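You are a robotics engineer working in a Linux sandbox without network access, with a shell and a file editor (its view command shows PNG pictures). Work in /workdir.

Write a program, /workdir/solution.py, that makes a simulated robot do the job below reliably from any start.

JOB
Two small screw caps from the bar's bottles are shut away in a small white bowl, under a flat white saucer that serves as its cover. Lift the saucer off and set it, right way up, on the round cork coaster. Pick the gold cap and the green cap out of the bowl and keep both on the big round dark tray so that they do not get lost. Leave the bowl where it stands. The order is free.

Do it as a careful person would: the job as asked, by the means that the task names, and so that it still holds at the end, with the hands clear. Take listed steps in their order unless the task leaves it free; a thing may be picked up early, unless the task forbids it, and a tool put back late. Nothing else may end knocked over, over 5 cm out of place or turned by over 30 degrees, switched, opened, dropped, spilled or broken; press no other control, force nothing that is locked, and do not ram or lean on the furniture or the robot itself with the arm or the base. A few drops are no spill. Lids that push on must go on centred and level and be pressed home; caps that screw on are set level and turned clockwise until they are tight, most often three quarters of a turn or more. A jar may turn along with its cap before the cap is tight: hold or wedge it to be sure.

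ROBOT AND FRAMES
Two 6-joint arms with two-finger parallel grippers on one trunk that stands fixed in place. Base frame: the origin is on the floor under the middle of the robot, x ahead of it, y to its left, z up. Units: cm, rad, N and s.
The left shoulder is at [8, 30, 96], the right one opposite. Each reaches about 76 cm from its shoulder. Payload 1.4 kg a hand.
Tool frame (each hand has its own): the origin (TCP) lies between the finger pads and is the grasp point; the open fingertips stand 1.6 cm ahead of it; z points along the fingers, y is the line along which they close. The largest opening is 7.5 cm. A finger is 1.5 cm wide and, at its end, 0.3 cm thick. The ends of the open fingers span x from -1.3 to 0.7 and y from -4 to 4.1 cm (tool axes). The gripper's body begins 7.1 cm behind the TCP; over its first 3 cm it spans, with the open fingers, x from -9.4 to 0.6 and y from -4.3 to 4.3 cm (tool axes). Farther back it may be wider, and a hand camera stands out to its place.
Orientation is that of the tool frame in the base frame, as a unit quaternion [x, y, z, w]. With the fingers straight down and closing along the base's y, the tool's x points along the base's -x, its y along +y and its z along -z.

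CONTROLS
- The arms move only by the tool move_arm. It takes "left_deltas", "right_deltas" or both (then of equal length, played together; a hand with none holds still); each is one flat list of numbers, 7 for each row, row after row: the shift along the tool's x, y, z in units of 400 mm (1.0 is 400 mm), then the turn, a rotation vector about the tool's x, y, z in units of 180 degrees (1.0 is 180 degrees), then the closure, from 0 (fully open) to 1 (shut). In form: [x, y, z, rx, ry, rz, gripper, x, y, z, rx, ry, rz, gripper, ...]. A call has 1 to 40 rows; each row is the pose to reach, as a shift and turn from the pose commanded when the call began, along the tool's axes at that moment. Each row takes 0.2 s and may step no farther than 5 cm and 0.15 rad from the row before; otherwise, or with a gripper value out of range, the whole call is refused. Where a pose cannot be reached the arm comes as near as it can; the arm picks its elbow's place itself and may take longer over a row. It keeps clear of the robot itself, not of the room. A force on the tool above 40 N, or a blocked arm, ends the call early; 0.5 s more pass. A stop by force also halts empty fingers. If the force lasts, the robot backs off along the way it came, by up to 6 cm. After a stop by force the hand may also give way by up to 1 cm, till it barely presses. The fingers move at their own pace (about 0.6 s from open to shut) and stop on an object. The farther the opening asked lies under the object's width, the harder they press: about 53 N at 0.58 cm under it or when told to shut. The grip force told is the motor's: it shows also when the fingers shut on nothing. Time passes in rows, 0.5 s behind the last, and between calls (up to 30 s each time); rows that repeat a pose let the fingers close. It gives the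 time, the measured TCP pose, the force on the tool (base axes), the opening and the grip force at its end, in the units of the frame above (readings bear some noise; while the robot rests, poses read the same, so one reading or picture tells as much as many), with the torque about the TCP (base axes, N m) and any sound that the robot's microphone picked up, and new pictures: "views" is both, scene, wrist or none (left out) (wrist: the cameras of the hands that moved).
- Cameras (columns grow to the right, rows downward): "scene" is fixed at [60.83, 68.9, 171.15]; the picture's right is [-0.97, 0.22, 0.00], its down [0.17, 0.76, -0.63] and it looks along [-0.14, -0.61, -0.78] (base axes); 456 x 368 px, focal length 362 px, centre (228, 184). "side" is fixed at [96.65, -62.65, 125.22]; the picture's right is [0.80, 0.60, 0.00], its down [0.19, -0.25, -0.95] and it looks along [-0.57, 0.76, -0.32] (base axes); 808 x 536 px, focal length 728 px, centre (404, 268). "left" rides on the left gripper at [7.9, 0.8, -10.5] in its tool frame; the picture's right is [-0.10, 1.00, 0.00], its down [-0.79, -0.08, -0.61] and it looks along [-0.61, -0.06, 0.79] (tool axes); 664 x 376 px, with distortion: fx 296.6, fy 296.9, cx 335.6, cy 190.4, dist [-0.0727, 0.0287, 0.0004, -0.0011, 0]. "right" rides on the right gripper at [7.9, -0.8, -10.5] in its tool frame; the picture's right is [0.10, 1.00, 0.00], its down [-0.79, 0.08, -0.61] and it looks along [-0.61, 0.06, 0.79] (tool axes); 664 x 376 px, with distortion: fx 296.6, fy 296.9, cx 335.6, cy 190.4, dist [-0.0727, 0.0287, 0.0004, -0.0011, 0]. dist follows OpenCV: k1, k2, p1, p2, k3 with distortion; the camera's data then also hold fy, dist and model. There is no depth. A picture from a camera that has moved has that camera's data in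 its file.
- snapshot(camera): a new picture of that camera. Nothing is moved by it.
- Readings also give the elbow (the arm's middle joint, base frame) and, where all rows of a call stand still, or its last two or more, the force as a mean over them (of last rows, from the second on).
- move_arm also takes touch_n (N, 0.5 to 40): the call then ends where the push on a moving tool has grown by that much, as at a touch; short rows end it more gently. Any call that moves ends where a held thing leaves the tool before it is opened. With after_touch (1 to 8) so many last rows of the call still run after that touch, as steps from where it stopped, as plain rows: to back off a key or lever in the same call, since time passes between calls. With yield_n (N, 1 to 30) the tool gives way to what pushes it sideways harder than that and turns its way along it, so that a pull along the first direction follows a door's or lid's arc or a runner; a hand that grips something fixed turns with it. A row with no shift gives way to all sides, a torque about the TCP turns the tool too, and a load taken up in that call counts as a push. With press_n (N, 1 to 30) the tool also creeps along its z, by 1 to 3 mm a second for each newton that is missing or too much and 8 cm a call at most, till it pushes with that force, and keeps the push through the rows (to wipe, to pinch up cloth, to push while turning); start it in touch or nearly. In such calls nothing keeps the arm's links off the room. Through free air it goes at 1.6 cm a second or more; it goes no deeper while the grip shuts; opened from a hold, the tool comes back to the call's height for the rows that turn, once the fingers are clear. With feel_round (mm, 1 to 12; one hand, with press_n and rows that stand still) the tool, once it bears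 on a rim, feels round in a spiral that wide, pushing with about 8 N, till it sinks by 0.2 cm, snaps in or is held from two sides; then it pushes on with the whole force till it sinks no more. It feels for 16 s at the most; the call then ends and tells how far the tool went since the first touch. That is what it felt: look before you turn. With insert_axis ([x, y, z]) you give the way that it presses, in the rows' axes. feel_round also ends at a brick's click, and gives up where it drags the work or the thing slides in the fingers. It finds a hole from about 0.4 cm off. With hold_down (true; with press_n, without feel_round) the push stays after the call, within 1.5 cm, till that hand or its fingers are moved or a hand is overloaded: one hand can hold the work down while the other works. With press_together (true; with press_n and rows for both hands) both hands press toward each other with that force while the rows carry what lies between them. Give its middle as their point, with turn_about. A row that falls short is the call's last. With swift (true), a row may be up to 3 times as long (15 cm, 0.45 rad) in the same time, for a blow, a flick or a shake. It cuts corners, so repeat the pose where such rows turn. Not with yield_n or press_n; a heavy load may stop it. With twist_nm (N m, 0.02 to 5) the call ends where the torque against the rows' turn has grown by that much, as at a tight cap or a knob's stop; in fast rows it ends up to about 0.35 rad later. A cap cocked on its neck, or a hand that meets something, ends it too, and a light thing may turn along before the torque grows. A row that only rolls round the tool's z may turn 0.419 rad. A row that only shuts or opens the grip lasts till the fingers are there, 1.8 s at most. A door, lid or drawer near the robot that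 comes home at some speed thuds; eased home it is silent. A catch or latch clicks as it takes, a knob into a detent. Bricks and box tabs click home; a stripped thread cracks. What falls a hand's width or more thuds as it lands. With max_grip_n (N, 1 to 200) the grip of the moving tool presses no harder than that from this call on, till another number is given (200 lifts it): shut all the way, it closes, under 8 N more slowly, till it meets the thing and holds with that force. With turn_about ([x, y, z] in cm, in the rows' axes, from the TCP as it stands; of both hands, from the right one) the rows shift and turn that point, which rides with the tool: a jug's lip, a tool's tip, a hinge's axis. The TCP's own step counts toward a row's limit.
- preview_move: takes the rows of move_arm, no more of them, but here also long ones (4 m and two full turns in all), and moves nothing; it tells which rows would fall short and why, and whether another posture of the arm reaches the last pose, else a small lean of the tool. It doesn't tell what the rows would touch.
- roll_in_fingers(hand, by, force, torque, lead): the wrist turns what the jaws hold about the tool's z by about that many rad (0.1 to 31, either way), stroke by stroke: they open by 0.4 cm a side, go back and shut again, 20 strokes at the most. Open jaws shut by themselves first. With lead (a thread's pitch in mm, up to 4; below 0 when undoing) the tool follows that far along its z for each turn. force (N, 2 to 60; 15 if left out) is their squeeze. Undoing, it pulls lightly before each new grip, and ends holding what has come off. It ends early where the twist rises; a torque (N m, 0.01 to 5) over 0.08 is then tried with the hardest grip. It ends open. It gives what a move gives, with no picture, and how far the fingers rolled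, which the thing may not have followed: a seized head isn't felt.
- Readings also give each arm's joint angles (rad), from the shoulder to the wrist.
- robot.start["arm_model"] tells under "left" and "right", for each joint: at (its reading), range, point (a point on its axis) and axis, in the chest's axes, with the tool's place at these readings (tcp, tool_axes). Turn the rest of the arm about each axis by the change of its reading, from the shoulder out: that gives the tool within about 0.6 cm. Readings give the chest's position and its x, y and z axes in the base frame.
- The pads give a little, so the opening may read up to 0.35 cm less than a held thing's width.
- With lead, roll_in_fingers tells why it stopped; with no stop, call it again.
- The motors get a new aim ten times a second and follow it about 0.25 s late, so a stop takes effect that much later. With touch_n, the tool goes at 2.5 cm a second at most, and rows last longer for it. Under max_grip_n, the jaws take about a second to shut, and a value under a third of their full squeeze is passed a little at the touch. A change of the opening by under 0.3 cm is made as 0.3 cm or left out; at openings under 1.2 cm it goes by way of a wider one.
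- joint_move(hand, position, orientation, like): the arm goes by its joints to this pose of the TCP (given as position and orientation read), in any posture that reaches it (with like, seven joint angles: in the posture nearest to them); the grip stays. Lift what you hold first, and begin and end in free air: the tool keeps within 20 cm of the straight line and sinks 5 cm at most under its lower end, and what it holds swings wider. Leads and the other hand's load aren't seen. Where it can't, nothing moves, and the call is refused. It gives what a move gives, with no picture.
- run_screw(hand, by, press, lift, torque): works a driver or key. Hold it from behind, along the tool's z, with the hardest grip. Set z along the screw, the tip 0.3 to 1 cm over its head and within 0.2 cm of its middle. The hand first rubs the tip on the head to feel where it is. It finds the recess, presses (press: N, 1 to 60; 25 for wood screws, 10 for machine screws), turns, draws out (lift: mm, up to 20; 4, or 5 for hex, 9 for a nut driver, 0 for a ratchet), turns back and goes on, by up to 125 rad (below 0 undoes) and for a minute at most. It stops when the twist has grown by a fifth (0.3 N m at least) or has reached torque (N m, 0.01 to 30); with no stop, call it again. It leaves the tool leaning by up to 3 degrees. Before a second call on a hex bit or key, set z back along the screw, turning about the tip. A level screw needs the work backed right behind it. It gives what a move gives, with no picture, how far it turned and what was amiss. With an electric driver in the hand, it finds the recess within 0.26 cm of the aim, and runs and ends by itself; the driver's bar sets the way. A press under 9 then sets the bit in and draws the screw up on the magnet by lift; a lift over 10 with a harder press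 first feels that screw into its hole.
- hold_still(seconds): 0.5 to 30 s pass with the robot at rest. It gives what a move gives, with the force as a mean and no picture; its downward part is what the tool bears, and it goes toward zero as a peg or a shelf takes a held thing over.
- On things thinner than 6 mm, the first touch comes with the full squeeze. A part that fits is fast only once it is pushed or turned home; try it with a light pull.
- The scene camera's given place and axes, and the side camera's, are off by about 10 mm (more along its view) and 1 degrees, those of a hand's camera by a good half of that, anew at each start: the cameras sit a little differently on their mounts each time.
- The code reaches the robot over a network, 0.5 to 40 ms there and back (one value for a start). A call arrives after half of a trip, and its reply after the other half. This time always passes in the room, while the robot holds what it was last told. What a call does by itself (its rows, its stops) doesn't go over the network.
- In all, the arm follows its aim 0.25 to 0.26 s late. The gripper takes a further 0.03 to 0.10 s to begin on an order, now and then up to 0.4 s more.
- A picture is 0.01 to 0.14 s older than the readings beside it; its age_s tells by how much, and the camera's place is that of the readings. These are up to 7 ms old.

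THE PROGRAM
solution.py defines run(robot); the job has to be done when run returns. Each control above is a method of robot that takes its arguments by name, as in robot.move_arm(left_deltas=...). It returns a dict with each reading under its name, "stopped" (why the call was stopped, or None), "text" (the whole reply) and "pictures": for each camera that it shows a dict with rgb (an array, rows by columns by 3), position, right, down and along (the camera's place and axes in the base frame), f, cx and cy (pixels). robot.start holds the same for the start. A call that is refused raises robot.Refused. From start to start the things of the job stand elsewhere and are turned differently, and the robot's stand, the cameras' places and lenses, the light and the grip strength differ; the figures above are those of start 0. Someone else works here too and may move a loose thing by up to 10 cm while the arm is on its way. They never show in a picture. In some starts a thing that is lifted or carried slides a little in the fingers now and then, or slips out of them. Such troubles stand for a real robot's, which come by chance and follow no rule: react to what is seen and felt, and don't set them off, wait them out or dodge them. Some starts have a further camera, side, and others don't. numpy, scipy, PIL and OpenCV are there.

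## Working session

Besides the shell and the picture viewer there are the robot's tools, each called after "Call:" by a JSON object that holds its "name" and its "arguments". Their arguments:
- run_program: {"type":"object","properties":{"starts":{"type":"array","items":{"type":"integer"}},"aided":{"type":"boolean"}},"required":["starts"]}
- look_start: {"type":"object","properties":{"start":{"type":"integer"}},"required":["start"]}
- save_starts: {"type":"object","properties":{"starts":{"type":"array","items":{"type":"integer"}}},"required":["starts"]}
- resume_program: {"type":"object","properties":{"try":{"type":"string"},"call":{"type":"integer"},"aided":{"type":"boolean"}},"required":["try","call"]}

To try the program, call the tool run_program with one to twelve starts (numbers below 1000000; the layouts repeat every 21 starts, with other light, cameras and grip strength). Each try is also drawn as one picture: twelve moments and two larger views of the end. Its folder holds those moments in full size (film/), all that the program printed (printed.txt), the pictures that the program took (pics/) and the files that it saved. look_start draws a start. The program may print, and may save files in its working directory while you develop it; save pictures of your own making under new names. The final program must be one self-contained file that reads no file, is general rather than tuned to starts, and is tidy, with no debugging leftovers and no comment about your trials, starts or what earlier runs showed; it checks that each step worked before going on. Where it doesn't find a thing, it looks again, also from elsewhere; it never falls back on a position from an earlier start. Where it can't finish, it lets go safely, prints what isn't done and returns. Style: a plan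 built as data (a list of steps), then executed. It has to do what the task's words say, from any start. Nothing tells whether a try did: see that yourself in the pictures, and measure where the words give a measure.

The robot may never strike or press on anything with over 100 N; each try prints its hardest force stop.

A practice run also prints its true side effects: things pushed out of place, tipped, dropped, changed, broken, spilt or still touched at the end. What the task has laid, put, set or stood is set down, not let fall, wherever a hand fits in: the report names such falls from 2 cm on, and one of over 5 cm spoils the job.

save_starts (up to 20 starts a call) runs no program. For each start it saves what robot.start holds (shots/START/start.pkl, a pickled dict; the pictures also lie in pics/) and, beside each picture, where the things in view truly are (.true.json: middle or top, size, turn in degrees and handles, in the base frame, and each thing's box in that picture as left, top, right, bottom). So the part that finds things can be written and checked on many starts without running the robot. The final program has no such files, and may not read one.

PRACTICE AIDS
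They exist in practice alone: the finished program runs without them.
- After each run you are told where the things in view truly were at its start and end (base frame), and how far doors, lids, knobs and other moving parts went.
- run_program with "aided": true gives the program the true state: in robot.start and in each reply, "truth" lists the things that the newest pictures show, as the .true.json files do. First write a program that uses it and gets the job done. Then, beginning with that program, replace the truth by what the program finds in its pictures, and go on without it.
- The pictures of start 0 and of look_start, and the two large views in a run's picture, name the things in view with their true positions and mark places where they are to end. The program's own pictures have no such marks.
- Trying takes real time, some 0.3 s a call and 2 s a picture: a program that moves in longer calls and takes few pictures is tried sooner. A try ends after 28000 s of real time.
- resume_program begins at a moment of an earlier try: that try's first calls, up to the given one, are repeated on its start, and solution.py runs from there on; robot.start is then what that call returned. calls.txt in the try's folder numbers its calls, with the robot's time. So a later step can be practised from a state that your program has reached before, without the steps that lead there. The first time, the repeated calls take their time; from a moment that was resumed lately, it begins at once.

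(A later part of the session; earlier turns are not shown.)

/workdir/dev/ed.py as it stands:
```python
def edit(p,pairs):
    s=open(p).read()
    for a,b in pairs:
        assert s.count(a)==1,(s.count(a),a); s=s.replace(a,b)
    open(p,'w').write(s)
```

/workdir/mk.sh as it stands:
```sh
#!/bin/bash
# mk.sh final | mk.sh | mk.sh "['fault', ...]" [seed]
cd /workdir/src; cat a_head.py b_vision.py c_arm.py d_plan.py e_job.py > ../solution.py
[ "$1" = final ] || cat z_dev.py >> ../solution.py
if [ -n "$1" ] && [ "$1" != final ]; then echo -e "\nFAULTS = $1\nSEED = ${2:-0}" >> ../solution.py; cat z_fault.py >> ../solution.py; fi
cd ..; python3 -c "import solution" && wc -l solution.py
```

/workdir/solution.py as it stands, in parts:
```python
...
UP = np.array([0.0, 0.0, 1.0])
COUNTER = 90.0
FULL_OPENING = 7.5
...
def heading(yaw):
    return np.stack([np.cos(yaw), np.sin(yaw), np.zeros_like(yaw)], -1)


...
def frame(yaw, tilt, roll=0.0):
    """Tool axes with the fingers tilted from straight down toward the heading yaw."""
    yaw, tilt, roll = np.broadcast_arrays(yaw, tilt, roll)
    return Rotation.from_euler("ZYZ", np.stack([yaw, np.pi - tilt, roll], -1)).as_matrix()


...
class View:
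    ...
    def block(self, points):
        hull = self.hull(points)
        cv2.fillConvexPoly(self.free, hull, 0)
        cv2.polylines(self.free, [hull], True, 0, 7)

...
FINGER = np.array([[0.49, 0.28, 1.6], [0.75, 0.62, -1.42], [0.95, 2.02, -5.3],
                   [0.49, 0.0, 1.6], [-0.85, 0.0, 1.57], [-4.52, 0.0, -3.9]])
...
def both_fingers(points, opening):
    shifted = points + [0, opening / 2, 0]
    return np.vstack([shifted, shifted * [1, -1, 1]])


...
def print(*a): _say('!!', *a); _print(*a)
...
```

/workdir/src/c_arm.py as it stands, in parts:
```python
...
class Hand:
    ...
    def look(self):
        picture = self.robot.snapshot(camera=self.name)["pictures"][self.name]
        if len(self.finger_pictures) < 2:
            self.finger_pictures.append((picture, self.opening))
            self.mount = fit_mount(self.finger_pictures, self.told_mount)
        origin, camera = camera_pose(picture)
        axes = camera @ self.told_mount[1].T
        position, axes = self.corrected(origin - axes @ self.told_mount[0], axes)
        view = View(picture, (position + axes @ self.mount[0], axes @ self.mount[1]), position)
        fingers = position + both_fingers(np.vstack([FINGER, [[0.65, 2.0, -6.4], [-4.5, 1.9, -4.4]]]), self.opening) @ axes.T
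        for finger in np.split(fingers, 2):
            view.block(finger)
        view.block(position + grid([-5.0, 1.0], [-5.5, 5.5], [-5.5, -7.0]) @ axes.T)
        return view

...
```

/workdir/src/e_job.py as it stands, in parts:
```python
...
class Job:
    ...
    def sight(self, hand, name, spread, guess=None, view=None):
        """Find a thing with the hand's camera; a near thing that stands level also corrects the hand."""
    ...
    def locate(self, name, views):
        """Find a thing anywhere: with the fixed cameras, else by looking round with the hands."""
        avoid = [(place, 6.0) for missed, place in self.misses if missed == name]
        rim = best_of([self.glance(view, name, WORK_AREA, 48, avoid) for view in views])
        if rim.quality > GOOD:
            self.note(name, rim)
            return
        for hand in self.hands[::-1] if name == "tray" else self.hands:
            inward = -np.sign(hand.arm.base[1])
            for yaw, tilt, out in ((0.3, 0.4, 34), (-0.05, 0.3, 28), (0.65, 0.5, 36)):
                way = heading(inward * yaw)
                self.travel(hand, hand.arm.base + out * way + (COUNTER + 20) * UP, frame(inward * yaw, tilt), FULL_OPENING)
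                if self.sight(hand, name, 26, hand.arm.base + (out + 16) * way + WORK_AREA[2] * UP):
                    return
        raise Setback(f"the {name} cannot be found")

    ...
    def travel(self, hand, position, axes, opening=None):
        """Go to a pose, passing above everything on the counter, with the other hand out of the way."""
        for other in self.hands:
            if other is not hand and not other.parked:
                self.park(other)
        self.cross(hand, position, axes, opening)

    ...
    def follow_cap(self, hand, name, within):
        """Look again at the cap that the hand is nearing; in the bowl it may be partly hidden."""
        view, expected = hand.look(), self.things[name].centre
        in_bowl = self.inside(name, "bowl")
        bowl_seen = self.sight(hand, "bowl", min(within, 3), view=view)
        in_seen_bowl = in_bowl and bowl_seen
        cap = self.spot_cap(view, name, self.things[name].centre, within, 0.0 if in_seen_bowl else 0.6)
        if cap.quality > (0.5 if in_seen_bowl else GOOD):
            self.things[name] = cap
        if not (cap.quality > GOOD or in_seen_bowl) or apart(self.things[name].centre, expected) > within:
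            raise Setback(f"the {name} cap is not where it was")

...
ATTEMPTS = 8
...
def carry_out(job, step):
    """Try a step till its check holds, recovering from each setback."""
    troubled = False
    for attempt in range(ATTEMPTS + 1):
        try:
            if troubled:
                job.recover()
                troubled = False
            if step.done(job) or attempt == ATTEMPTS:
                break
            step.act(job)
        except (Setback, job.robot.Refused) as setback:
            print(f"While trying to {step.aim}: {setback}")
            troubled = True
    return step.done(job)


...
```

```bash
cd /workdir && ls runs/013_start70 | head -30 && cat runs/013_start70/printed.txt | tail -20; grep -n "" runs/013_start70/trace.txt | sed -n 1,200p | cut -c1-220
```

```text
calls.txt
film
film.png
log.pkl
pics
printed.txt
solution.py
trace.txt
t 185.3 calls 93 ['!!MOVED spare coaster [49.4, -28.8, 90.3] [49.9, -29.0, 90.3] t 59.4', '!!MOVED berry bowl [63.0, -6.0, 91.4] [62.4, -5.5, 91.4] t 113.4']
1:#1 t2 park_hands r to [ 39.7 -29.9 101. ] tilt 0 m -0.0 err [0.03 0.01 0.01] 1.6 sag [-1.  2. -1.] open 7.5 F 6
2:#2 t6 park/cross r to [ 30.8 -46.9 106. ] tilt 20 m 2.5 err [-0.12  0.03 -0.01] 0.2 sag [ 1. -1. -0.] open 7.5 F 1
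3:#3 t8 park_hands l to [ 30.8  30.3 101. ] tilt 1 m 1.1 err [-0.08  0.11 -0.08] 0.3 sag [-0. -1. -0.] open 7.5 F 6
4:#4 t12 park/cross l to [ 30.8  46.9 106. ] tilt 20 m 2.5 err [ 0.17 -0.03 -0.17] 0.4 sag [-1. -2.  1.] open 7.5 F 8
5:     glance saucer ±48 q 0.73 d [ 9.1  -3.45  1.92] lean [0.4 0.1] true-err [1.1  2.55 1.92] tilt 0
6:     glance saucer ±48 q 0.69 d [ 8.29 -5.04  0.47] lean [ 0.1 -0.4] true-err [0.29 0.96 0.47] tilt 0
7:     glance coaster ±48 q 0.67 d [ -4.85 -26.83   0.38] lean [ 0.5 -0.4] true-err [0.75 1.97 0.38] tilt 0
8:     glance coaster ±48 q 0.52 d [ -6.86 -28.07  -0.27] lean [ 0.2 -0.2] true-err [-1.26  0.73 -0.27] tilt 0
9:     glance tray ±48 q 0.57 d [ 0.21 27.92  0.66] lean [-0.2 -0.2] true-err [0.11 2.02 0.66] tilt 0
10:     glance tray ±48 q 0.54 d [ 1.24 26.4   1.07] lean [-0. -0.] true-err [1.14 0.5  1.07] tilt 0
11:#7 t28 inspect/travel/cross r to [ 43.5 -28.9 100.2] tilt 34 m 5.8 err [-0.03 -0.02 -0.37] 0.7 sag [-2. -1. -0.] open 7.5 F 2
12:     sight coaster ±4.5 q 0.61 d [-0.7  -1.79 -0.89] lean [ 1.2 -0.9] true-err [-0.16 -0.09 -0.89] tilt 0
13:       cal [ 49.45 -29.05] rise 0.76 lean [-1.  -1.2  0. ]
14:     glance coaster ±6 q 0.68 d [0.63 2.14 0.27] lean [ 0.6 -0.5] true-err [0.68 1.88 0.27] tilt 0
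15:     glance coaster ±6 q 0.54 d [-1.17  1.05 -0.2 ] lean [ 0.2 -0.3] true-err [-1.11  0.79 -0.2 ] tilt 0
16:#11 t34 inspect/travel/cross r to [ 57.8  -9.7 105.4] tilt 34 m 1.9 err [-0.11 -0.01  0.05] 0.2 sag [ 1. -5.  2.] open 7.5 F 7
17:     sight saucer ±4.5 q 0.74 d [-0.14 -2.23  0.45] lean [-0.3 -0.1] true-err [ 0.11 -0.51  0.45] tilt 0
18:       cal [63.05 -6.53] rise 0.35 lean [-1.  -0.9  0. ]
19:#13 t36 pinch_saucer/travel/cross r to [ 53.8 -10.4  99.8] tilt 34 m 5.8 err [ 0.02  0.04 -0.11] 0.2 sag [ 1. -7.  4.] open 2.44 F 10
20:     sight saucer ±2.5 q 0.70 d [-0.07 -0.1  -0.06] lean [ 0.  -0.2] true-err [-0.02 -0.63 -0.06] tilt 0
21:       cal [62.99 -6.65] rise 0.42 lean [-1.2 -0.8  0. ]
22:#15 t38 pinch_saucer r to [55.6 -9.7 96.8] tilt 34 m 5.8 err [0.1  0.07 0.16] 0.2 sag [-0. -3.  2.] open 2.44 F 5
23:     sight saucer ±2.5 q 0.72 d [ 0.17 -0.09 -0.11] lean [-0. -0.] true-err [ 0.15 -0.74 -0.11] tilt 0
24:       cal [63.15 -6.74] rise 0.53 lean [-1.2 -0.7  0. ]
25:#17 t40 pinch_saucer r to [57.  -9.3 94.9] tilt 34 m 5.7 err [0.09 0.08 0.21] 0.5 sag [-0. -3.  2.] open 2.44 F 2
26:     sight saucer ±2.5 q 0.71 d [ 0.07  0.09 -0.02] lean [-0.2 -0.4] true-err [ 0.22 -0.64 -0.02] tilt 0
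27:       cal [63.22 -6.65] rise 0.59 lean [-1.4 -0.4  0. ]
28:#20 t44 lift_saucer r to [57.1 -9.1 97.5] tilt 34 m 5.7 err [-0.68 -0.37 -1.22] 2.6 sag [ -7. -14. -18.] open 0.3 F 8
29:     watch_saucer saucer ±1.5 q 0.70 d [-0.17 -0.11 -0.14] lean [1.5 0.8] true-err [ 0.2  -0.75  0.14] tilt 1
30:#22 t45 lift_saucer/hover_saucer r to [57.2 -9.1 96.4] tilt 33 m 5.7 err [-0.07 -0.   -0.01] 0.5 sag [ -8.  -9. -24.] open 0.3 F 1
31:     watch_saucer saucer ±1.5 q 0.71 d [ 0.03  0.04 -0.  ] lean [ 0.3 -0.1] true-err [ 0.18 -0.73  0.2 ] tilt 0
32:     glance coaster ±12 q 0.59 d [0.07 0.06 0.09] lean [ 0.4 -0.5] true-err [ 0.13 -0.19  0.09] tilt 0
33:     glance coaster ±12 q 0.54 d [-0.6  -0.25 -0.29] lean [ 0.2 -0.3] true-err [-0.55 -0.5  -0.29] tilt 0
34:#26 t49 carry_saucer/hover_saucer r to [ 52.  -16.3  96.4] tilt 33 m 6.2 err [-0.02  0.15 -0.25] 0.6 sag [-11.  -9. -24.] open 0.29 F 5
35:     watch_saucer saucer ±1.5 q 0.50 d [-0.03  0.02 -0.04] lean [-0.  -0.4] true-err [ 0.12 -0.63  0.02] tilt 1
36:     watch_saucer saucer ±4 q 0.50 d [-0.02  0.03 -0.05] lean [-0.1 -0.4] true-err [ 0.13 -0.62  0.01] tilt 1
37:     follow_coaster coaster ±12 q 0.15 d [-0.34 -0.16 -0.04] lean [-0.  -0.1] true-err [-0.28 -0.42 -0.04] tilt 0
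38:     glance coaster ±12 q 0.67 d [0.14 0.15 0.23] lean [ 0.6 -0.5] true-err [ 0.19 -0.1   0.23] tilt 0
39:     glance coaster ±12 q 0.51 d [-0.42 -0.16 -0.2 ] lean [ 0.2 -0.1] true-err [-0.37 -0.41 -0.2 ] tilt 0
40:#30 t53 carry_saucer/hover_saucer r to [ 46.8 -23.5  96.5] tilt 33 m 6.4 err [-0.11  0.09  0.01] 0.3 sag [ -9. -11. -24.] open 0.29 F 4
41:     watch_saucer saucer ±1.5 q 0.53 d [-0.12 -0.04  0.03] lean [0.  0.3] true-err [-0.12 -0.55  0.29] tilt 1
42:     follow_coaster coaster ±12 q 0.45 d [-0.13 -0.27  0.18] lean [-0.9 -0.4] true-err [-0.08 -0.52  0.18] tilt 0
43:#32 t56 carry_saucer/hover_saucer r to [ 42.9 -29.4  94.2] tilt 33 m 6.2 err [-0.03  0.03  0.12] 0.4 sag [ -7. -10. -27.] open 0.29 F 4
44:     watch_saucer saucer ±1.5 q 0.55 d [ 0.08 -0.01  0.02] lean [0.3 0.1] true-err [-0.13 -0.47  0.2 ] tilt 1
45:     follow_coaster coaster ±12 q 0.06 d [7.89 9.25 0.16] lean [-0.4 -0.3] true-err [7.81 8.74 0.16] tilt 0
46:     glance coaster ±12 q 0.07 d [ -1.54 -10.5    1.6 ] lean [0.6 0.4] true-err [ -1.62 -11.02   1.6 ] tilt 0
47:     glance coaster ±12 q 0.00 d [0. 0. 0.] lean [0. 0.] true-err [-0.08 -0.52 -0.  ] tilt 0
48:  !!MOVED spare coaster [49.4, -28.8, 90.3] [49.9, -29.0, 90.3] t 59.4
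49:#36 t59 carry_saucer r to [ 42.8 -29.4  92.6] tilt 33 m 6.2 err [ 0.15 -0.06  0.21] 0.6 sag [-0. -3.  2.] open 0.29 F 3
50:#38 t64 carry_saucer/release r to [ 40.7 -29.5  96.1] tilt 34 m 6.4 err [ 0.07 -0.01  0.15] 0.3 sag [-0. -3.  2.] open 2.38 F 4
51:#39 t66 check_saucer/inspect/travel/cross r to [ 41.3 -32.9 104.6] tilt 34 m 5.2 err [ 0.07  0.09 -0.14] 0.4 sag [-2. -2.  1.] open 7.48 F 3
52:     sight saucer ±4.5 q 0.67 d [ 0.1  -0.28  0.19] lean [0.1 0.2] true-err [-0.13 -0.66  0.19] tilt 0
53:     sight coaster ±13 q 0.08 d [10.71  8.07  0.91] lean [-1.3 -0.9] true-err [10.13  7.75  0.91] tilt 0
54:     glance coaster ±12 q 0.07 d [-1.02 -9.8   2.42] lean [0.6 0.8] true-err [ -1.61 -10.12   2.42] tilt 0
55:     glance coaster ±12 q 0.09 d [4.19 1.49 1.49] lean [0.5 0.3] true-err [3.61 1.17 1.49] tilt 0
56:#43 t71 seek_caps/inspect/travel/cross r to [57.2 -9.1 99.5] tilt 38 m 2.6 err [-0.13 -0.02  0.19] 0.2 sag [-2. -1. -2.] open 7.48 F 9
57:     sight bowl ±4.5 q 0.42 d [-0.14  0.41  0.65] lean [-0.8 -0.3] true-err [ 0.08 -0.23  0.7 ] tilt 0
58:       cal [62.99 -6.26] rise 0.21 lean [-0.9 -0.4  0. ]
59:     gold ±3.3 q 0.63 at [61.11 -6.12 91.5 ] axis [0. 0. 1.] true-err [ 0.11 -0.12  0.  ]
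60:     green ±3.3 q 0.32 at [65.17 -6.2  91.5 ] axis [0. 0. 1.] true-err [ 0.17 -0.2   0.  ]
61:#45 t79 inspect/travel/park/cross r to [ 30.8 -46.9 106. ] tilt 20 m 2.5 err [ 0.09  0.04 -0.13] 0.4 sag [-3. -1. -2.] open 7.48 F 3
62:#46 t86 inspect/travel/cross l to [57.3 -2.7 98.5] tilt 48 m 2.5 err [-0.06 -0.07  0.35] 0.3 sag [-1.  2. -1.] open 7.5 F 9
63:     sight bowl ±4.5 q 0.25 d [-0.44 -0.46  2.02] lean [-1.4  2.2] true-err [-0.44 -0.72  2.07] tilt 0
64:     sight bowl ±14 q 0.23 d [ 5.23 -3.46  1.1 ] lean [4.8 3.1] true-err [ 5.22 -3.72  1.15] tilt 0
65:#48 t90 inspect/travel/cross l to [ 54.9  -1.1 100.1] tilt 42 m 1.8 err [ 0.06  0.02 -0.01] 0.3 sag [ 0. -2.  2.] open 7.5 F 1
66:     sight bowl ±4.5 q 0.41 d [ 0.2  -0.41  1.93] lean [-4.1  2.3] true-err [ 0.19 -0.67  1.98] tilt 0
67:       cal [62.78 -6.44] rise -1.14 lean [-0.2  4.7  0. ]
68:#50 t92 pick_cap/travel/cross l to [ 56.1  -2.4 101.6] tilt 50 m 4.3 err [-0.09  0.11 -0.3 ] 0.6 sag [-0. -3.  0.] open 7.5 F 8
69:     sight bowl ±3 q 0.45 d [-0.4  -0.05  0.41] lean [0.4 0.2] true-err [-0.62 -0.48  0.46] tilt 0
70:       cal [62.44 -6.46] rise -1.57 lean [0.2 4.5 0. ]
71:     gold ±4.0 q 0.70 at [60.6  -6.61 91.5 ] axis [0. 0. 1.] true-err [-0.4  -0.61  0.  ]
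72:#52 t94 pick_cap l to [58.5 -5.4 97.2] tilt 48 m 1.8 err [-0.02 -0.07  0.25] 0.4 sag [ 1. -4.  2.] open 4.8 F 4
73:     sight bowl ±1.5 q 0.48 d [-0.   -0.29 -0.12] lean [-0. -0.] true-err [-0.56 -0.74 -0.07] tilt 0
74:       cal [62.43 -6.74] rise -1.45 lean [0.1 4.5 0. ]
75:     gold ±1.5 q 0.75 at [60.61 -6.87 91.5 ] axis [0. 0. 1.] true-err [-0.39 -0.87  0.  ]
76:#54 t97 pick_cap l to [59.7 -6.2 94. ] tilt 48 m 1.8 err [ 0.02 -0.    0.26] 0.2 sag [ 1. -1. -1.] open 4.8 F 7
77:#55 t100 pick_cap l to [60.3 -6.4 92.4] tilt 48 m 1.7 err [-0.07 -0.02  0.32] 0.6 sag [ 1. -1. -1.] open 4.8 F 4
78:#57 t104 carry_cap l to [59.1 -5.8 96.3] tilt 48 m 1.8 err [-0.07  0.06 -0.33] 0.6 sag [ 0. -1. -3.] open 2.98 F 4
79:#58 t106 carry_cap l to [59.1 -5.8 96.3] tilt 48 m 1.8 err [ 0.1  -0.11  0.35] 0.7 sag [ 1. -1. -0.] open 2.98 F 4
80:#59 t107 carry_cap l to [59.1 -5.8 96.3] tilt 48 m 1.8 err [-0.19 -0.06 -0.34] 0.6 sag [ 1. -3. -1.] open 2.98 F 14
81:  !!MOVED berry bowl [63.0, -6.0, 91.4] [62.4, -5.5, 91.4] t 113.4
82:#60 t113 carry_cap l to [52.8 28.  96.5] tilt 48 m 11.5 err [ 0.06 -0.01  0.  ] 0.3 sag [ 1. -3.  1.] open 2.98 F 5
83:     sight tray ±12 q 0.57 d [-0.21 -2.46 -0.25] lean [ 0.7 -1.1] true-err [-0.45 -0.45 -0.25] tilt 0
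84:#62 t115 carry_cap l to [52.6 25.6 96.5] tilt 48 m 11.5 err [-0.24  0.16 -0.21] 0.6 sag [ 2. -5. -1.] open 2.98 F 2
85:     sight tray ±12 q 0.59 d [ 0.79  0.29 -0.26] lean [ 1.4 -0.5] true-err [ 0.34 -0.16 -0.26] tilt 0
86:#64 t118 carry_cap l to [54.2 25.5 93.8] tilt 48 m 11.4 err [-0.24 -0.03 -0.54] 0.8 sag [ 2. -5. -1.] open 2.98 F 6
87:#65 t120 carry_cap l to [54.2 25.5 92.4] tilt 48 m 11.1 err [ 0.15 -0.09  0.31] 0.5 sag [ 1. -1. -1.] open 2.98 F 3
88:#67 t124 carry_cap/release l to [52.7 25.6 96.6] tilt 48 m 11.5 err [-0.04 -0.07  0.02] 0.3 sag [ 1. -1. -1.] open 4.79 F 4
89:#68 t126 check_caps/travel/cross l to [ 46.6  26.1 103.9] tilt 20 m 3.0 err [ 0.01 -0.06 -0.22] 0.3 sag [ 2. -5.  3.] open 7.48 F 8
90:     sight tray ±12 q 0.58 d [-0.57  0.44 -0.71] lean [ 2.5 -1.3] true-err [-0.23  0.28 -0.71] tilt 0
91:     gold ±15 q 0.62 at [54.02 25.96 91.15] axis [0. 0. 1.] true-err [-0.78  0.36 -0.25]
92:#70 t131 seek_caps/inspect/travel/park/cross l to [ 30.8  46.9 106. ] tilt 20 m 2.8 err [-0.09 -0.05  0.4 ] 0.4 sag [ 4. -2.  0.] open 7.48 F 6
93:#71 t138 seek_caps/inspect/travel/cross r to [56.6 -9.1 99.7] tilt 36 m 2.2 err [ 0.08 -0.12  0.18] 0.3 sag [-4.  3. -4.] open 7.48 F 15
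94:     sight bowl ±4.5 q 0.48 d [-0.13  0.97  0.05] lean [ 0.3 -0.2] true-err [-0.1  -0.28  0.1 ] tilt 0
95:       cal [62.34 -5.8 ] rise 0.14 lean [-1.2 -0.6  0. ]
96:     green ±3.3 q 0.75 at [64.46 -5.96 91.5 ] axis [0. 0. 1.] true-err [ 0.16 -0.26  0.  ]
97:#73 t141 pick_cap/travel/cross r to [ 58.3  -5.7 101.6] tilt 50 m 2.7 err [ 0.09 -0.05  0.28] 0.7 sag [-1.  0. -1.] open 7.48 F 4
98:     sight bowl ±3 q 0.55 d [0.2  0.08 0.19] lean [-0.7 -0.1] true-err [ 0.14 -0.22  0.24] tilt 0
99:       cal [62.43 -5.73] rise 0.00 lean [-1.  0.  0.]
100:     green ±4.0 q 0.56 at [64.41 -5.97 91.5 ] axis [0. 0. 1.] true-err [ 0.11 -0.27  0.  ]
101:#75 t144 pick_cap r to [61.9 -5.6 97.6] tilt 50 m 1.4 err [ 0.05 -0.09  0.23] 0.2 sag [-3.  7. -5.] open 4.79 F 9
102:     sight bowl ±1.5 q 0.71 d [ 0.21 -0.18 -0.09] lean [-0.1  0.2] true-err [ 0.24 -0.41 -0.04] tilt 0
103:       cal [62.64 -5.89] rise 0.10 lean [-0.8  0.   0. ]
104:     green ±1.5 q 0.72 at [64.68 -6.15 91.5 ] axis [0. 0. 1.] true-err [ 0.38 -0.45  0.  ]
105:#77 t147 pick_cap r to [63.6 -6.  94. ] tilt 50 m 1.6 err [-0.06 -0.06  0.01] 0.2 sag [-1.  2. -3.] open 4.79 F 6
106:#78 t149 pick_cap r to [64.2 -6.1 92.4] tilt 50 m 1.7 err [0.11 0.18 0.51] 0.7 sag [-1.  2. -3.] open 4.79 F 2
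107:#79 t150 pick_cap r to [64.2 -6.1 92.4] tilt 50 m 1.7 err [ 0.04  0.07 -0.12] 0.3 sag [-1.  2. -3.] open 4.79 F 3
108:#81 t155 carry_cap r to [62.8 -5.9 95.8] tilt 50 m 1.5 err [-0.01 -0.03 -0.6 ] 0.7 sag [-5.  4. -4.] open 3.01 F 3
109:#82 t156 carry_cap r to [62.8 -5.9 95.8] tilt 50 m 1.5 err [-0.02  0.   -0.3 ] 0.2 sag [-5.  1. -3.] open 3.01 F 4
110:#83 t158 carry_cap r to [62.8 -5.9 95.8] tilt 50 m 1.5 err [ 0.03 -0.01  0.08] 0.3 sag [-3. -1. -0.] open 3.01 F 4
111:#84 t163 carry_cap r to [47.6 17.2 96. ] tilt 50 m 2.6 err [-0.04 -0.04  0.22] 0.1 sag [-2. -1. -1.] open 3.0 F 10
112:     sight tray ±12 q 0.52 d [ 0.52 -0.29  0.24] lean [ 1.  -0.1] true-err [ 0.29 -0.01  0.24] tilt 0
113:#86 t166 carry_cap r to [48.6 18.4 93.3] tilt 50 m 2.1 err [-0.12  0.1   0.18] 0.3 sag [-2. -1. -1.] open 2.98 F 8
114:#87 t168 carry_cap r to [48.6 18.4 91.9] tilt 50 m 2.5 err [0.19 0.19 0.36] 0.8 sag [-1.  2. -3.] open 3.0 F 8
115:#89 t172 carry_cap/release r to [47.8 17.4 96.2] tilt 51 m 2.6 err [-0.01 -0.12 -0.74] 1.0 sag [-1.  2. -3.] open 4.79 F 9
116:#90 t174 check_caps/travel/cross r to [47.  16.4 98.4] tilt 50 m 2.5 err [ 0.15  0.02 -0.27] 0.3 sag [-3.  2. -1.] open 4.79 F 2
117:#91 t176 check_caps/travel/cross r to [ 41.5  10.3 101.3] tilt 36 m 2.3 err [0.07 0.01 0.07] 0.3 sag [-4.  5. -2.] open 7.48 F 4
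118:     sight tray ±12 q 0.55 d [ 0.29 -0.12 -0.08] lean [0.2 0.4] true-err [ 0.48 -0.24 -0.08] tilt 0
119:     gold ±15 q 0.71 at [55.61 25.54 91.19] axis [0. 0. 1.] true-err [ 0.71 -0.16 -0.21]
120:     green ±15 q 0.75 at [49.13 18.97 91.31] axis [0. 0. 1.] true-err [ 0.53 -0.13 -0.09]
121:#93 t185 park/cross r to [ 30.8 -46.9 106. ] tilt 20 m 2.5 err [-0.17 -0.03 -0.2 ] 0.4 sag [-3.  2. -1.] open 7.48 F 4
```

```bash
cd /workdir && cat > /tmp/e.py <<'EOF'
exec(open('dev/ed.py').read())
edit('src/e_job.py', [
('''        bowl_seen = self.sight(hand, "bowl", min(within, 3), view=view)
        in_seen_bowl = in_bowl and bowl_seen
''', '''        in_seen_bowl = self.sight(hand, "bowl", min(within, 3), view=view) and in_bowl
'''),
('''    troubled = False
    for attempt in range(ATTEMPTS + 1):''', '''    troubled = any(hand.holds for hand in job.hands)
    for attempt in range(ATTEMPTS + 1):'''),
('''        except (Setback, job.robot.Refused) as setback:''', '''        except (Setback, ValueError, job.robot.Refused) as setback:'''),
('''                way = heading(inward * yaw)
                self.travel(hand, hand.arm.base + out * way + (COUNTER + 20) * UP, frame(inward * yaw, tilt), FULL_OPENING)
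''', '''                way, axes = heading(inward * yaw), frame(inward * yaw, tilt)
                self.travel(hand, hand.arm.base + out * way + (COUNTER + 20) * UP, axes, FULL_OPENING)
'''),
])
edit('src/c_arm.py', [
('''        fingers = position + both_fingers(np.vstack([FINGER, [[0.65, 2.0, -6.4], [-4.5, 1.9, -4.4]]]), self.opening) @ axes.T
        for finger in np.split(fingers, 2):
            view.block(finger)
''', '''        corners = np.vstack([FINGER, [[0.65, 2.0, -6.4], [-4.5, 1.9, -4.4]]])
        for finger in np.split(both_fingers(corners, self.opening), 2):
            view.block(position + finger @ axes.T)
'''),
])
EOF
python3 /tmp/e.py && ./mk.sh final && awk 'length>120{print FILENAME": "FNR": "length}' solution.py; python3 -m pyflakes solution.py 2>&1 | head; tail -5 solution.py; grep -n -i "truth\|open(\|pickle\|start [0-9]\|trial" solution.py
```

```text
1366 solution.py
python3.13: No module named pyflakes
def run(robot):
    job = Job(robot)
    for step in PLAN:
        if not carry_out(job, step):
            print(f"Not done: {step.aim}")
```

```bash
cd /workdir && python3 - <<'EOF'
import ast,re,collections
src=open('solution.py').read()
t=ast.parse(src)
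names=[]
for n in ast.walk(t):
    if isinstance(n,(ast.FunctionDef,ast.ClassDef)): names.append(n.name)
    if isinstance(n,ast.Name) and isinstance(n.ctx,ast.Store): names.append(n.id)
    if isinstance(n,ast.Attribute) and isinstance(n.ctx,ast.Store): names.append(n.attr)
    if isinstance(n,ast.arg): names.append(n.arg)
for n in sorted(set(names)):
    if len(re.findall(r'\b'+n+r'\b',src))<2: print('once',n)
# unused locals
for f in ast.walk(t):
    if isinstance(f,ast.FunctionDef):
        st={n.id for n in ast.walk(f) if isinstance(n,ast.Name) and isinstance(n.ctx,ast.Store)}|{a.arg for a in f.args.args}
        ld={n.id for n in ast.walk(f) if isinstance(n,ast.Name) and isinstance(n.ctx,ast.Load)}
        u=st-ld-{'_','self'}
        if u: print(f.name,u)
EOF
cp solution.py dev/sol014.py
```

```text
once ray
once run
```

Call:
{"name": "run_program", "arguments": {"starts": [105,106,107,109,111,112,113,114,115,116,117,118]}}

```text
start 105: the program ran to its end; ended at 171 s after 90 calls; force stops 0; side effects: none; picture: runs/014_start105/film.png
truly, at the start (base frame, cm): lemon slice dish middle [63.0, 4.0, 93.8], turned 90.0 degrees; spare coaster middle [53.5, -24.4, 90.3], turned 94.0 degrees; round tray middle [54.7, 33.2, 91.2], turned -180.0 degrees; bar spoon middle [76.6, -29.5, 91.4], turned 91.0 degrees; top bar drawer unit drawer middle [69.5, -49.5, 77.7], slid to 0.0 (shut 0.0, open 47.5); lemon half middle [59.0, -61.5, 94.0], turned -170.0 degrees; berry bowl middle [63.0, 4.0, 91.4], turned 90.0 degrees; wooden board middle [56.5, -70.0, 91.1], turned 93.0 degrees; second bar drawer unit drawer middle [69.5, -49.5, 63.4], slid to 0.0 (shut 0.0, open 47.5); spirit measure middle [79.5, -12.5, 95.4], turned 90.0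 degrees; shot glass middle [75.5, -56.5, 93.0], turned 90.0 degrees
truly, at the end (base frame, cm): lemon slice dish middle [53.8, -24.5, 91.5], turned 69.0 degrees; spare coaster middle [53.9, -24.5, 90.3], turned 95.0 degrees; lid middle [54.3, 33.7, 91.4], turned 104.0 degrees; round tray middle [54.7, 33.2, 91.2], turned -180.0 degrees; lid middle [60.1, 33.9, 91.4], turned 100.0 degrees; lemon half middle [59.0, -61.5, 94.0], turned -170.0 degrees; lemon half middle [53.0, -70.0, 94.0], turned 140.0 degrees; wooden board middle [56.5, -70.0, 91.1], turned 93.0 degrees; lemon half middle [60.0, -78.5, 94.0], turned 90.0 degrees
truly, parts that move: top bar drawer unit drawer slides from 0 (shut) to 475 (open) mm: 0 at the start, 0 to 0 on the way, 0 at the end; second bar drawer unit drawer slides from 0 (shut) to 475 (open) mm: 0 at the start, 0 to 0 on the way, 0 at the end

start 106: the program ran to its end; ended at 154 s after 76 calls; force stops 0; side effects: none; picture: runs/014_start106/film.png
truly, at the start (base frame, cm): lemon slice dish middle [53.0, -1.0, 93.8], turned 90.0 degrees; spare coaster middle [48.1, -21.6, 90.3], turned -72.0 degrees; round tray middle [45.4, 33.2, 91.2], turned -5.0 degrees; bar spoon middle [66.6, -34.5, 91.4], turned 91.0 degrees; berry bowl middle [53.0, -1.0, 91.4], turned 90.0 degrees; spirit measure middle [69.5, -17.5, 95.4], turned 90.0 degrees; lemon half middle [49.0, -66.5, 94.0], turned -170.0 degrees; steel shaker middle [74.5, -27.5, 99.8], turned 90.0 degrees
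truly, at the end (base frame, cm): lemon slice dish middle [48.6, -21.9, 91.5], turned 72.0 degrees; spare coaster middle [48.7, -21.6, 90.3], turned -71.0 degrees; lid middle [45.4, 35.3, 91.4], turned 100.0 degrees; round tray middle [45.4, 33.2, 91.2], turned -5.0 degrees; lid middle [45.2, 29.4, 91.4], turned 88.0 degrees; lemon half middle [49.0, -66.5, 94.0], turned -170.0 degrees; lemon half middle [43.0, -75.0, 94.0], turned 140.0 degrees; wooden board middle [46.5, -75.0, 91.1], turned 93.0 degrees; shot glass middle [65.5, -61.5, 93.0], turned 90.0 degrees; top bar drawer unit drawer middle [59.5, -54.5, 77.7], slid to 0.0 (shut 0.0, open 47.5); bar spoon middle [66.6, -34.5, 91.4], turned 91.0 degrees; juice beaker middle [64.0, -71.0, 94.3], turned 90.0 degrees
truly, parts that move: top bar drawer unit drawer slides from 0 (shut) to 475 (open) mm: 0 at the start, 0 to 0 on the way, 0 at the end

start 107: the program ran to its end; ended at 159 s after 78 calls; force stops 0; side effects: none; picture: runs/014_start107/film.png
truly, at the start (base frame, cm): lemon slice dish middle [53.0, 4.0, 93.8], turned 90.0 degrees; spare coaster middle [53.1, -18.3, 90.3], turned -143.0 degrees; round tray middle [45.5, 36.4, 91.2], turned 95.0 degrees; bar spoon middle [66.6, -29.5, 91.4], turned 91.0 degrees; berry bowl middle [53.0, 4.0, 91.4], turned 90.0 degrees; top bar drawer unit drawer middle [59.5, -49.5, 77.7], slid to 0.0 (shut 0.0, open 47.5); spirit measure middle [69.5, -12.5, 95.4], turned 90.0 degrees; lemon half middle [49.0, -61.5, 94.0], turned -170.0 degrees
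truly, at the end (base frame, cm): lemon slice dish middle [53.4, -18.4, 91.5], turned 75.0 degrees; spare coaster middle [53.5, -18.3, 90.3], turned -143.0 degrees; lid middle [45.6, 36.2, 91.4], turned 105.0 degrees; round tray middle [45.6, 36.2, 91.2], turned 95.0 degrees; lid middle [40.3, 31.6, 91.4], turned 96.0 degrees; lemon half middle [49.0, -61.5, 94.0], turned -170.0 degrees; lemon half middle [43.0, -70.0, 94.0], turned 140.0 degrees; wooden board middle [46.5, -70.0, 91.1], turned 93.0 degrees; shot glass middle [65.5, -56.5, 93.0], turned 90.0 degrees; lemon half middle [50.0, -78.5, 94.0], turned 90.0 degrees; juice beaker middle [64.0, -66.0, 94.3], turned 90.0 degrees; top bar drawer unit drawer middle [59.5, -49.5, 77.7], slid to 0.0 (shut 0.0, open 47.5); bar spoon middle [66.6, -29.5, 91.4], turned 91.0 degrees
truly, parts that move: top bar drawer unit drawer slides from 0 (shut) to 475 (open) mm: 0 at the start, 0 to 0 on the way, 0 at the end; second bar drawer unit drawer slides from 0 (shut) to 475 (open) mm: 0 at the start, 0 to 0 on the way, 0 at the end

start 109: the program ran to its end; ended at 165 s after 89 calls; force stops 0; side effects: none; picture: runs/014_start109/film.png
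truly, at the start (base frame, cm): lemon slice dish middle [58.0, -6.0, 93.8], turned 90.0 degrees; spare coaster middle [60.6, -23.9, 90.3], turned 139.0 degrees; round tray middle [50.4, 21.4, 91.2], turned 91.0 degrees; berry bowl middle [58.0, -6.0, 91.4], turned 90.0 degrees; right glass cupboard door middle [44.7, 44.6, 51.0], turned to 0.0 degrees (shut 0.0, open 108.0); bar spoon middle [71.6, -39.5, 91.4], turned 91.0 degrees; spirit measure middle [74.5, -22.5, 95.4], turned 90.0 degrees
truly, at the end (base frame, cm): lemon slice dish middle [60.9, -23.9, 91.5], turned 71.0 degrees; spare coaster middle [61.0, -23.9, 90.3], turned 140.0 degrees; lid middle [50.4, 23.5, 91.4], turned 98.0 degrees; round tray middle [50.4, 21.4, 91.2], turned 91.0 degrees; lid middle [45.5, 15.7, 91.4], turned 140.0 degrees; lemon half middle [54.0, -71.5, 94.0], turned -170.0 degrees; lemon half middle [48.0, -80.0, 94.0], turned 140.0 degrees; wooden board middle [51.5, -80.0, 91.1], turned 93.0 degrees; bar spoon middle [71.6, -39.5, 91.4], turned 91.0 degrees
truly, parts that move: right glass cupboard door turns from 0 (shut) to 108 (open) degrees: 0 at the start, 0 to 0 on the way, 0 at the end; top bar drawer unit drawer slides from 0 (shut) to 475 (open) mm: 0 at the start, 0 to 0 on the way, 0 at the end

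start 111: the program ran to its end; ended at 172 s after 91 calls; force stops 0; side effects: none; picture: runs/014_start111/film.png
truly, at the start (base frame, cm): lemon slice dish middle [63.0, -6.0, 93.8], turned 90.0 degrees; spare coaster middle [67.3, -30.7, 90.3], turned 76.0 degrees; round tray middle [55.5, 23.7, 91.2], turned -85.0 degrees; berry bowl middle [63.0, -6.0, 91.4], turned 90.0 degrees; bar spoon middle [76.6, -39.5, 91.4], turned 91.0 degrees; spirit measure middle [79.5, -22.5, 95.4], turned 90.0 degrees; top bar drawer unit drawer middle [69.5, -59.5, 77.7], slid to 0.0 (shut 0.0, open 47.5); right glass cupboard door middle [49.7, 44.6, 51.0], turned to 0.0 degrees (shut 0.0, open 108.0)
truly, at the end (base frame, cm): lemon slice dish middle [67.7, -30.5, 91.5], turned 67.0 degrees; spare coaster middle [67.8, -30.8, 90.3], turned 77.0 degrees; lid middle [56.5, 24.5, 91.4], turned 118.0 degrees; round tray middle [55.5, 23.7, 91.2], turned -85.0 degrees; lid middle [51.4, 16.4, 91.4], turned 132.0 degrees; lemon half middle [59.0, -71.5, 94.0], turned -170.0 degrees; lemon half middle [53.0, -80.0, 94.0], turned 140.0 degrees; wooden board middle [56.5, -80.0, 91.1], turned 93.0 degrees
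truly, parts that move: top bar drawer unit drawer slides from 0 (shut) to 475 (open) mm: 0 at the start, 0 to 0 on the way, 0 at the end; right glass cupboard door turns from 0 (shut) to 108 (open) degrees: 0 at the start, 0 to 0 on the way, 0 at the end; second bar drawer unit drawer slides from 0 (shut) to 475 (open) mm: 0 at the start, 0 to 0 on the way, 0 at the end

start 112: the program ran to its end; ended at 180 s after 93 calls; force stops 0; side effects: none; picture: runs/014_start112/film.png
truly, at the start (base frame, cm): lemon slice dish middle [63.0, -6.0, 93.8], turned 90.0 degrees; spare coaster middle [49.4, -28.8, 90.3], turned 59.0 degrees; round tray middle [55.1, 25.9, 91.2], turned -178.0 degrees; berry bowl middle [63.0, -6.0, 91.4], turned 90.0 degrees; bar spoon middle [76.6, -39.5, 91.4], turned 91.0 degrees; spirit measure middle [79.5, -22.5, 95.4], turned 90.0 degrees; top bar drawer unit drawer middle [69.5, -59.5, 77.7], slid to 0.0 (shut 0.0, open 47.5); right glass cupboard door middle [49.7, 44.6, 51.0], turned to 0.0 degrees (shut 0.0, open 108.0)
truly, at the end (base frame, cm): lemon slice dish middle [49.6, -28.9, 91.5], turned 67.0 degrees; spare coaster middle [49.9, -28.9, 90.3], turned 59.0 degrees; lid middle [57.5, 25.6, 91.4], turned 109.0 degrees; round tray middle [55.1, 25.9, 91.2], turned -178.0 degrees; lid middle [50.6, 17.2, 91.4], turned 127.0 degrees; lemon half middle [59.0, -71.5, 94.0], turned -170.0 degrees; wooden board middle [56.5, -80.0, 91.1], turned 93.0 degrees
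truly, parts that move: top bar drawer unit drawer slides from 0 (shut) to 475 (open) mm: 0 at the start, 0 to 0 on the way, 0 at the end; right glass cupboard door turns from 0 (shut) to 108 (open) degrees: 0 at the start, 0 to 0 on the way, 0 at the end

start 113: the program ran to its end; ended at 157 s after 85 calls; force stops 0; side effects: none; picture: runs/014_start113/film.png
truly, at the start (base frame, cm): lemon slice dish middle [58.0, -11.0, 93.8], turned 90.0 degrees; spare coaster middle [50.5, -29.5, 90.3], turned 39.0 degrees; round tray middle [50.2, 20.5, 91.2], turned -91.0 degrees; berry bowl middle [58.0, -11.0, 91.4], turned 90.0 degrees; right glass cupboard door middle [44.7, 39.6, 51.0], turned to 0.0 degrees (shut 0.0, open 108.0); bar spoon middle [71.6, -44.5, 91.4], turned 91.0 degrees; spirit measure middle [74.5, -27.5, 95.4], turned 90.0 degrees
truly, at the end (base frame, cm): lemon slice dish middle [51.0, -29.7, 91.5], turned 71.0 degrees; spare coaster middle [51.0, -29.6, 90.3], turned 39.0 degrees; lid middle [40.3, 17.2, 91.4], turned 144.0 degrees; round tray middle [50.2, 20.5, 91.2], turned -91.0 degrees; lid middle [45.6, 12.1, 91.4], turned 132.0 degrees; lemon half middle [54.0, -76.5, 94.0], turned -170.0 degrees; lemon half middle [48.0, -85.0, 94.0], turned 140.0 degrees; bar spoon middle [71.6, -44.5, 91.4], turned 91.0 degrees
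truly, parts that move: right glass cupboard door turns from 0 (shut) to 108 (open) degrees: 0 at the start, 0 to 0 on the way, 0 at the end; top bar drawer unit drawer slides from 0 (shut) to 475 (open) mm: 0 at the start, 0 to 0 on the way, 0 at the end

start 114: the program ran to its end; ended at 144 s after 79 calls; force stops 0; side effects: none; picture: runs/014_start114/film.png
truly, at the start (base frame, cm): lemon slice dish middle [53.0, -11.0, 93.8], turned 90.0 degrees; spare coaster middle [46.4, -32.1, 90.3], turned 86.0 degrees; round tray middle [45.3, 15.2, 91.2], turned -91.0 degrees; berry bowl middle [53.0, -11.0, 91.4], turned 90.0 degrees; right glass cupboard door middle [39.7, 39.6, 51.0], turned to 0.0 degrees (shut 0.0, open 108.0); spirit measure middle [69.5, -27.5, 95.4], turned 90.0 degrees; bar spoon middle [66.6, -44.5, 91.4], turned 91.0 degrees; cut rocks glass middle [70.0, -5.0, 95.8], turned 80.0 degrees
truly, at the end (base frame, cm): lemon slice dish middle [47.0, -32.2, 91.5], turned 65.0 degrees; spare coaster middle [46.9, -32.3, 90.3], turned 86.0 degrees; lid middle [41.6, 10.9, 91.4], turned 136.0 degrees; round tray middle [45.3, 15.4, 91.2], turned -91.0 degrees; lid middle [46.4, 5.2, 91.4], turned 129.0 degrees; bar spoon middle [66.6, -44.5, 91.4], turned 91.0 degrees; lemon half middle [43.0, -85.0, 94.0], turned 140.0 degrees; berry bowl middle [53.0, -11.0, 91.4], turned 90.0 degrees; top bar drawer unit drawer middle [59.5, -64.5, 77.7], slid to 0.0 (shut 0.0, open 47.5); spirit measure middle [69.5, -27.5, 95.4], turned 90.0 degrees; wooden board middle [46.5, -85.0, 91.1], turned 93.0 degrees; steel shaker middle [74.5, -37.5, 99.8], turned 90.0 degrees; kitchen scale middle [48.0, 85.0, 90.9], turned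 -90.0 degrees; shot glass middle [65.5, -71.5, 93.0], turned 90.0 degrees
truly, parts that move: right glass cupboard door turns from 0 (shut) to 108 (open) degrees: 0 at the start, 0 to 0 on the way, 0 at the end; top bar drawer unit drawer slides from 0 (shut) to 475 (open) mm: 0 at the start, 0 to 0 on the way, 0 at the end; kitchen scale tare button slides from 0 (shut) to 2 (open) mm: -0 at the start, -0 to -0 on the way, -0 at the end

start 115: the program ran to its end; ended at 157 s after 84 calls; force stops 0; side effects: none; picture: runs/014_start115/film.png
truly, at the start (base frame, cm): lemon slice dish middle [53.0, -6.0, 93.8], turned 90.0 degrees; spare coaster middle [53.5, -31.0, 90.3], turned -26.0 degrees; round tray middle [46.0, 20.0, 91.2], turned 90.0 degrees; berry bowl middle [53.0, -6.0, 91.4], turned 90.0 degrees; bar spoon middle [66.6, -39.5, 91.4], turned 91.0 degrees; spirit measure middle [69.5, -22.5, 95.4], turned 90.0 degrees
truly, at the end (base frame, cm): lemon slice dish middle [53.9, -30.9, 91.5], turned 64.0 degrees; spare coaster middle [53.9, -31.3, 90.3], turned -26.0 degrees; lid middle [46.7, 19.2, 91.4], turned 111.0 degrees; round tray middle [46.0, 20.0, 91.2], turned 90.0 degrees; lid middle [42.1, 13.3, 91.4], turned 138.0 degrees; lemon half middle [49.0, -71.5, 94.0], turned -170.0 degrees; lemon half middle [43.0, -80.0, 94.0], turned 140.0 degrees; wooden board middle [46.5, -80.0, 91.1], turned 93.0 degrees; bar spoon middle [66.6, -39.5, 91.4], turned 91.0 degrees; shot glass middle [65.5, -66.5, 93.0], turned 90.0 degrees; top bar drawer unit drawer middle [59.5, -59.5, 77.7], slid to 0.0 (shut 0.0, open 47.5)
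truly, parts that move: top bar drawer unit drawer slides from 0 (shut) to 475 (open) mm: 0 at the start, 0 to 0 on the way, 0 at the end

start 116: the program ran to its end; ended at 182 s after 87 calls; force stops 0; side effects: none; picture: runs/014_start116/film.png
truly, at the start (base frame, cm): lemon slice dish middle [63.0, -6.0, 93.8], turned 90.0 degrees; spare coaster middle [55.6, -28.2, 90.3], turned 161.0 degrees; round tray middle [56.4, 26.1, 91.2], turned 11.0 degrees; berry bowl middle [63.0, -6.0, 91.4], turned 90.0 degrees; bar spoon middle [76.6, -39.5, 91.4], turned 91.0 degrees; spirit measure middle [79.5, -22.5, 95.4], turned 90.0 degrees; top bar drawer unit drawer middle [69.5, -59.5, 77.7], slid to 0.0 (shut 0.0, open 47.5); right glass cupboard door middle [49.7, 44.6, 51.0], turned to 0.0 degrees (shut 0.0, open 108.0)
truly, at the end (base frame, cm): lemon slice dish middle [56.1, -28.3, 91.5], turned 70.0 degrees; spare coaster middle [56.1, -28.3, 90.3], turned 161.0 degrees; lid middle [58.5, 27.2, 91.4], turned 123.0 degrees; round tray middle [56.4, 26.1, 91.2], turned 11.0 degrees; lid middle [49.3, 18.8, 91.4], turned 121.0 degrees; lemon half middle [59.0, -71.5, 94.0], turned -170.0 degrees; lemon half middle [53.0, -80.0, 94.0], turned 140.0 degrees; wooden board middle [56.5, -80.0, 91.1], turned 93.0 degrees
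truly, parts that move: top bar drawer unit drawer slides from 0 (shut) to 475 (open) mm: 0 at the start, 0 to 0 on the way, 0 at the end; right glass cupboard door turns from 0 (shut) to 108 (open) degrees: 0 at the start, 0 to 0 on the way, 0 at the end

start 117: the program ran to its end; ended at 163 s after 83 calls; force stops 0; side effects: none; picture: runs/014_start117/film.png
truly, at the start (base frame, cm): lemon slice dish middle [58.0, -11.0, 93.8], turned 90.0 degrees; spare coaster middle [60.2, -29.1, 90.3], turned 154.0 degrees; round tray middle [51.3, 20.0, 91.2], turned 99.0 degrees; berry bowl middle [58.0, -11.0, 91.4], turned 90.0 degrees; right glass cupboard door middle [44.7, 39.6, 51.0], turned to 0.0 degrees (shut 0.0, open 108.0); bar spoon middle [71.6, -44.5, 91.4], turned 91.0 degrees; spirit measure middle [74.5, -27.5, 95.4], turned 90.0 degrees
truly, at the end (base frame, cm): lemon slice dish middle [60.4, -29.1, 91.5], turned 70.0 degrees; spare coaster middle [60.5, -29.2, 90.3], turned 154.0 degrees; lid middle [50.5, 21.8, 91.4], turned 121.0 degrees; round tray middle [51.3, 20.0, 91.2], turned 99.0 degrees; lid middle [48.6, 14.0, 91.4], turned 126.0 degrees; bar spoon middle [71.6, -44.5, 91.4], turned 91.0 degrees; lemon half middle [48.0, -85.0, 94.0], turned 140.0 degrees
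truly, parts that move: right glass cupboard door turns from 0 (shut) to 108 (open) degrees: 0 at the start, 0 to 0 on the way, 0 at the end; top bar drawer unit drawer slides from 0 (shut) to 475 (open) mm: 0 at the start, 0 to 0 on the way, 0 at the end

start 118: the program ran to its end; ended at 183 s after 96 calls; force stops 0; side effects: none; picture: runs/014_start118/film.png
truly, at the start (base frame, cm): lemon slice dish middle [58.0, -6.0, 93.8], turned 90.0 degrees; spare coaster middle [61.5, -21.2, 90.3], turned -78.0 degrees; round tray middle [49.8, 23.4, 91.2], turned -178.0 degrees; berry bowl middle [58.0, -6.0, 91.4], turned 90.0 degrees; bar spoon middle [71.6, -39.5, 91.4], turned 91.0 degrees; spirit measure middle [74.5, -22.5, 95.4], turned 90.0 degrees
truly, at the end (base frame, cm): lemon slice dish middle [61.7, -21.1, 91.5], turned 75.0 degrees; spare coaster middle [61.8, -21.2, 90.3], turned -78.0 degrees; lid middle [49.3, 23.7, 91.4], turned 111.0 degrees; round tray middle [49.8, 23.4, 91.2], turned -179.0 degrees; lid middle [44.0, 16.2, 91.4], turned 131.0 degrees; lemon half middle [54.0, -71.5, 94.0], turned -170.0 degrees; lemon half middle [48.0, -80.0, 94.0], turned 140.0 degrees; wooden board middle [51.5, -80.0, 91.1], turned 93.0 degrees; bar spoon middle [71.6, -39.5, 91.4], turned 91.0 degrees
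truly, parts that move: kitchen scale tare button slides from 0 (shut) to 2 (open) mm: -0 at the start, -0 to -0 on the way, -0 at the end; top bar drawer unit drawer slides from 0 (shut) to 475 (open) mm: 0 at the start, 0 to 0 on the way, 0 at the end
```

```bash
cd /workdir && for d in runs/014_start*; do echo "$d: $(cat $d/printed.txt | tr '\n' '|')"; done
```

```text
runs/014_start105: 
runs/014_start106: 
runs/014_start107: 
runs/014_start109: 
runs/014_start111: 
runs/014_start112: 
runs/014_start113: 
runs/014_start114: 
runs/014_start115: 
runs/014_start116: 
runs/014_start117: 
runs/014_start118: 
```

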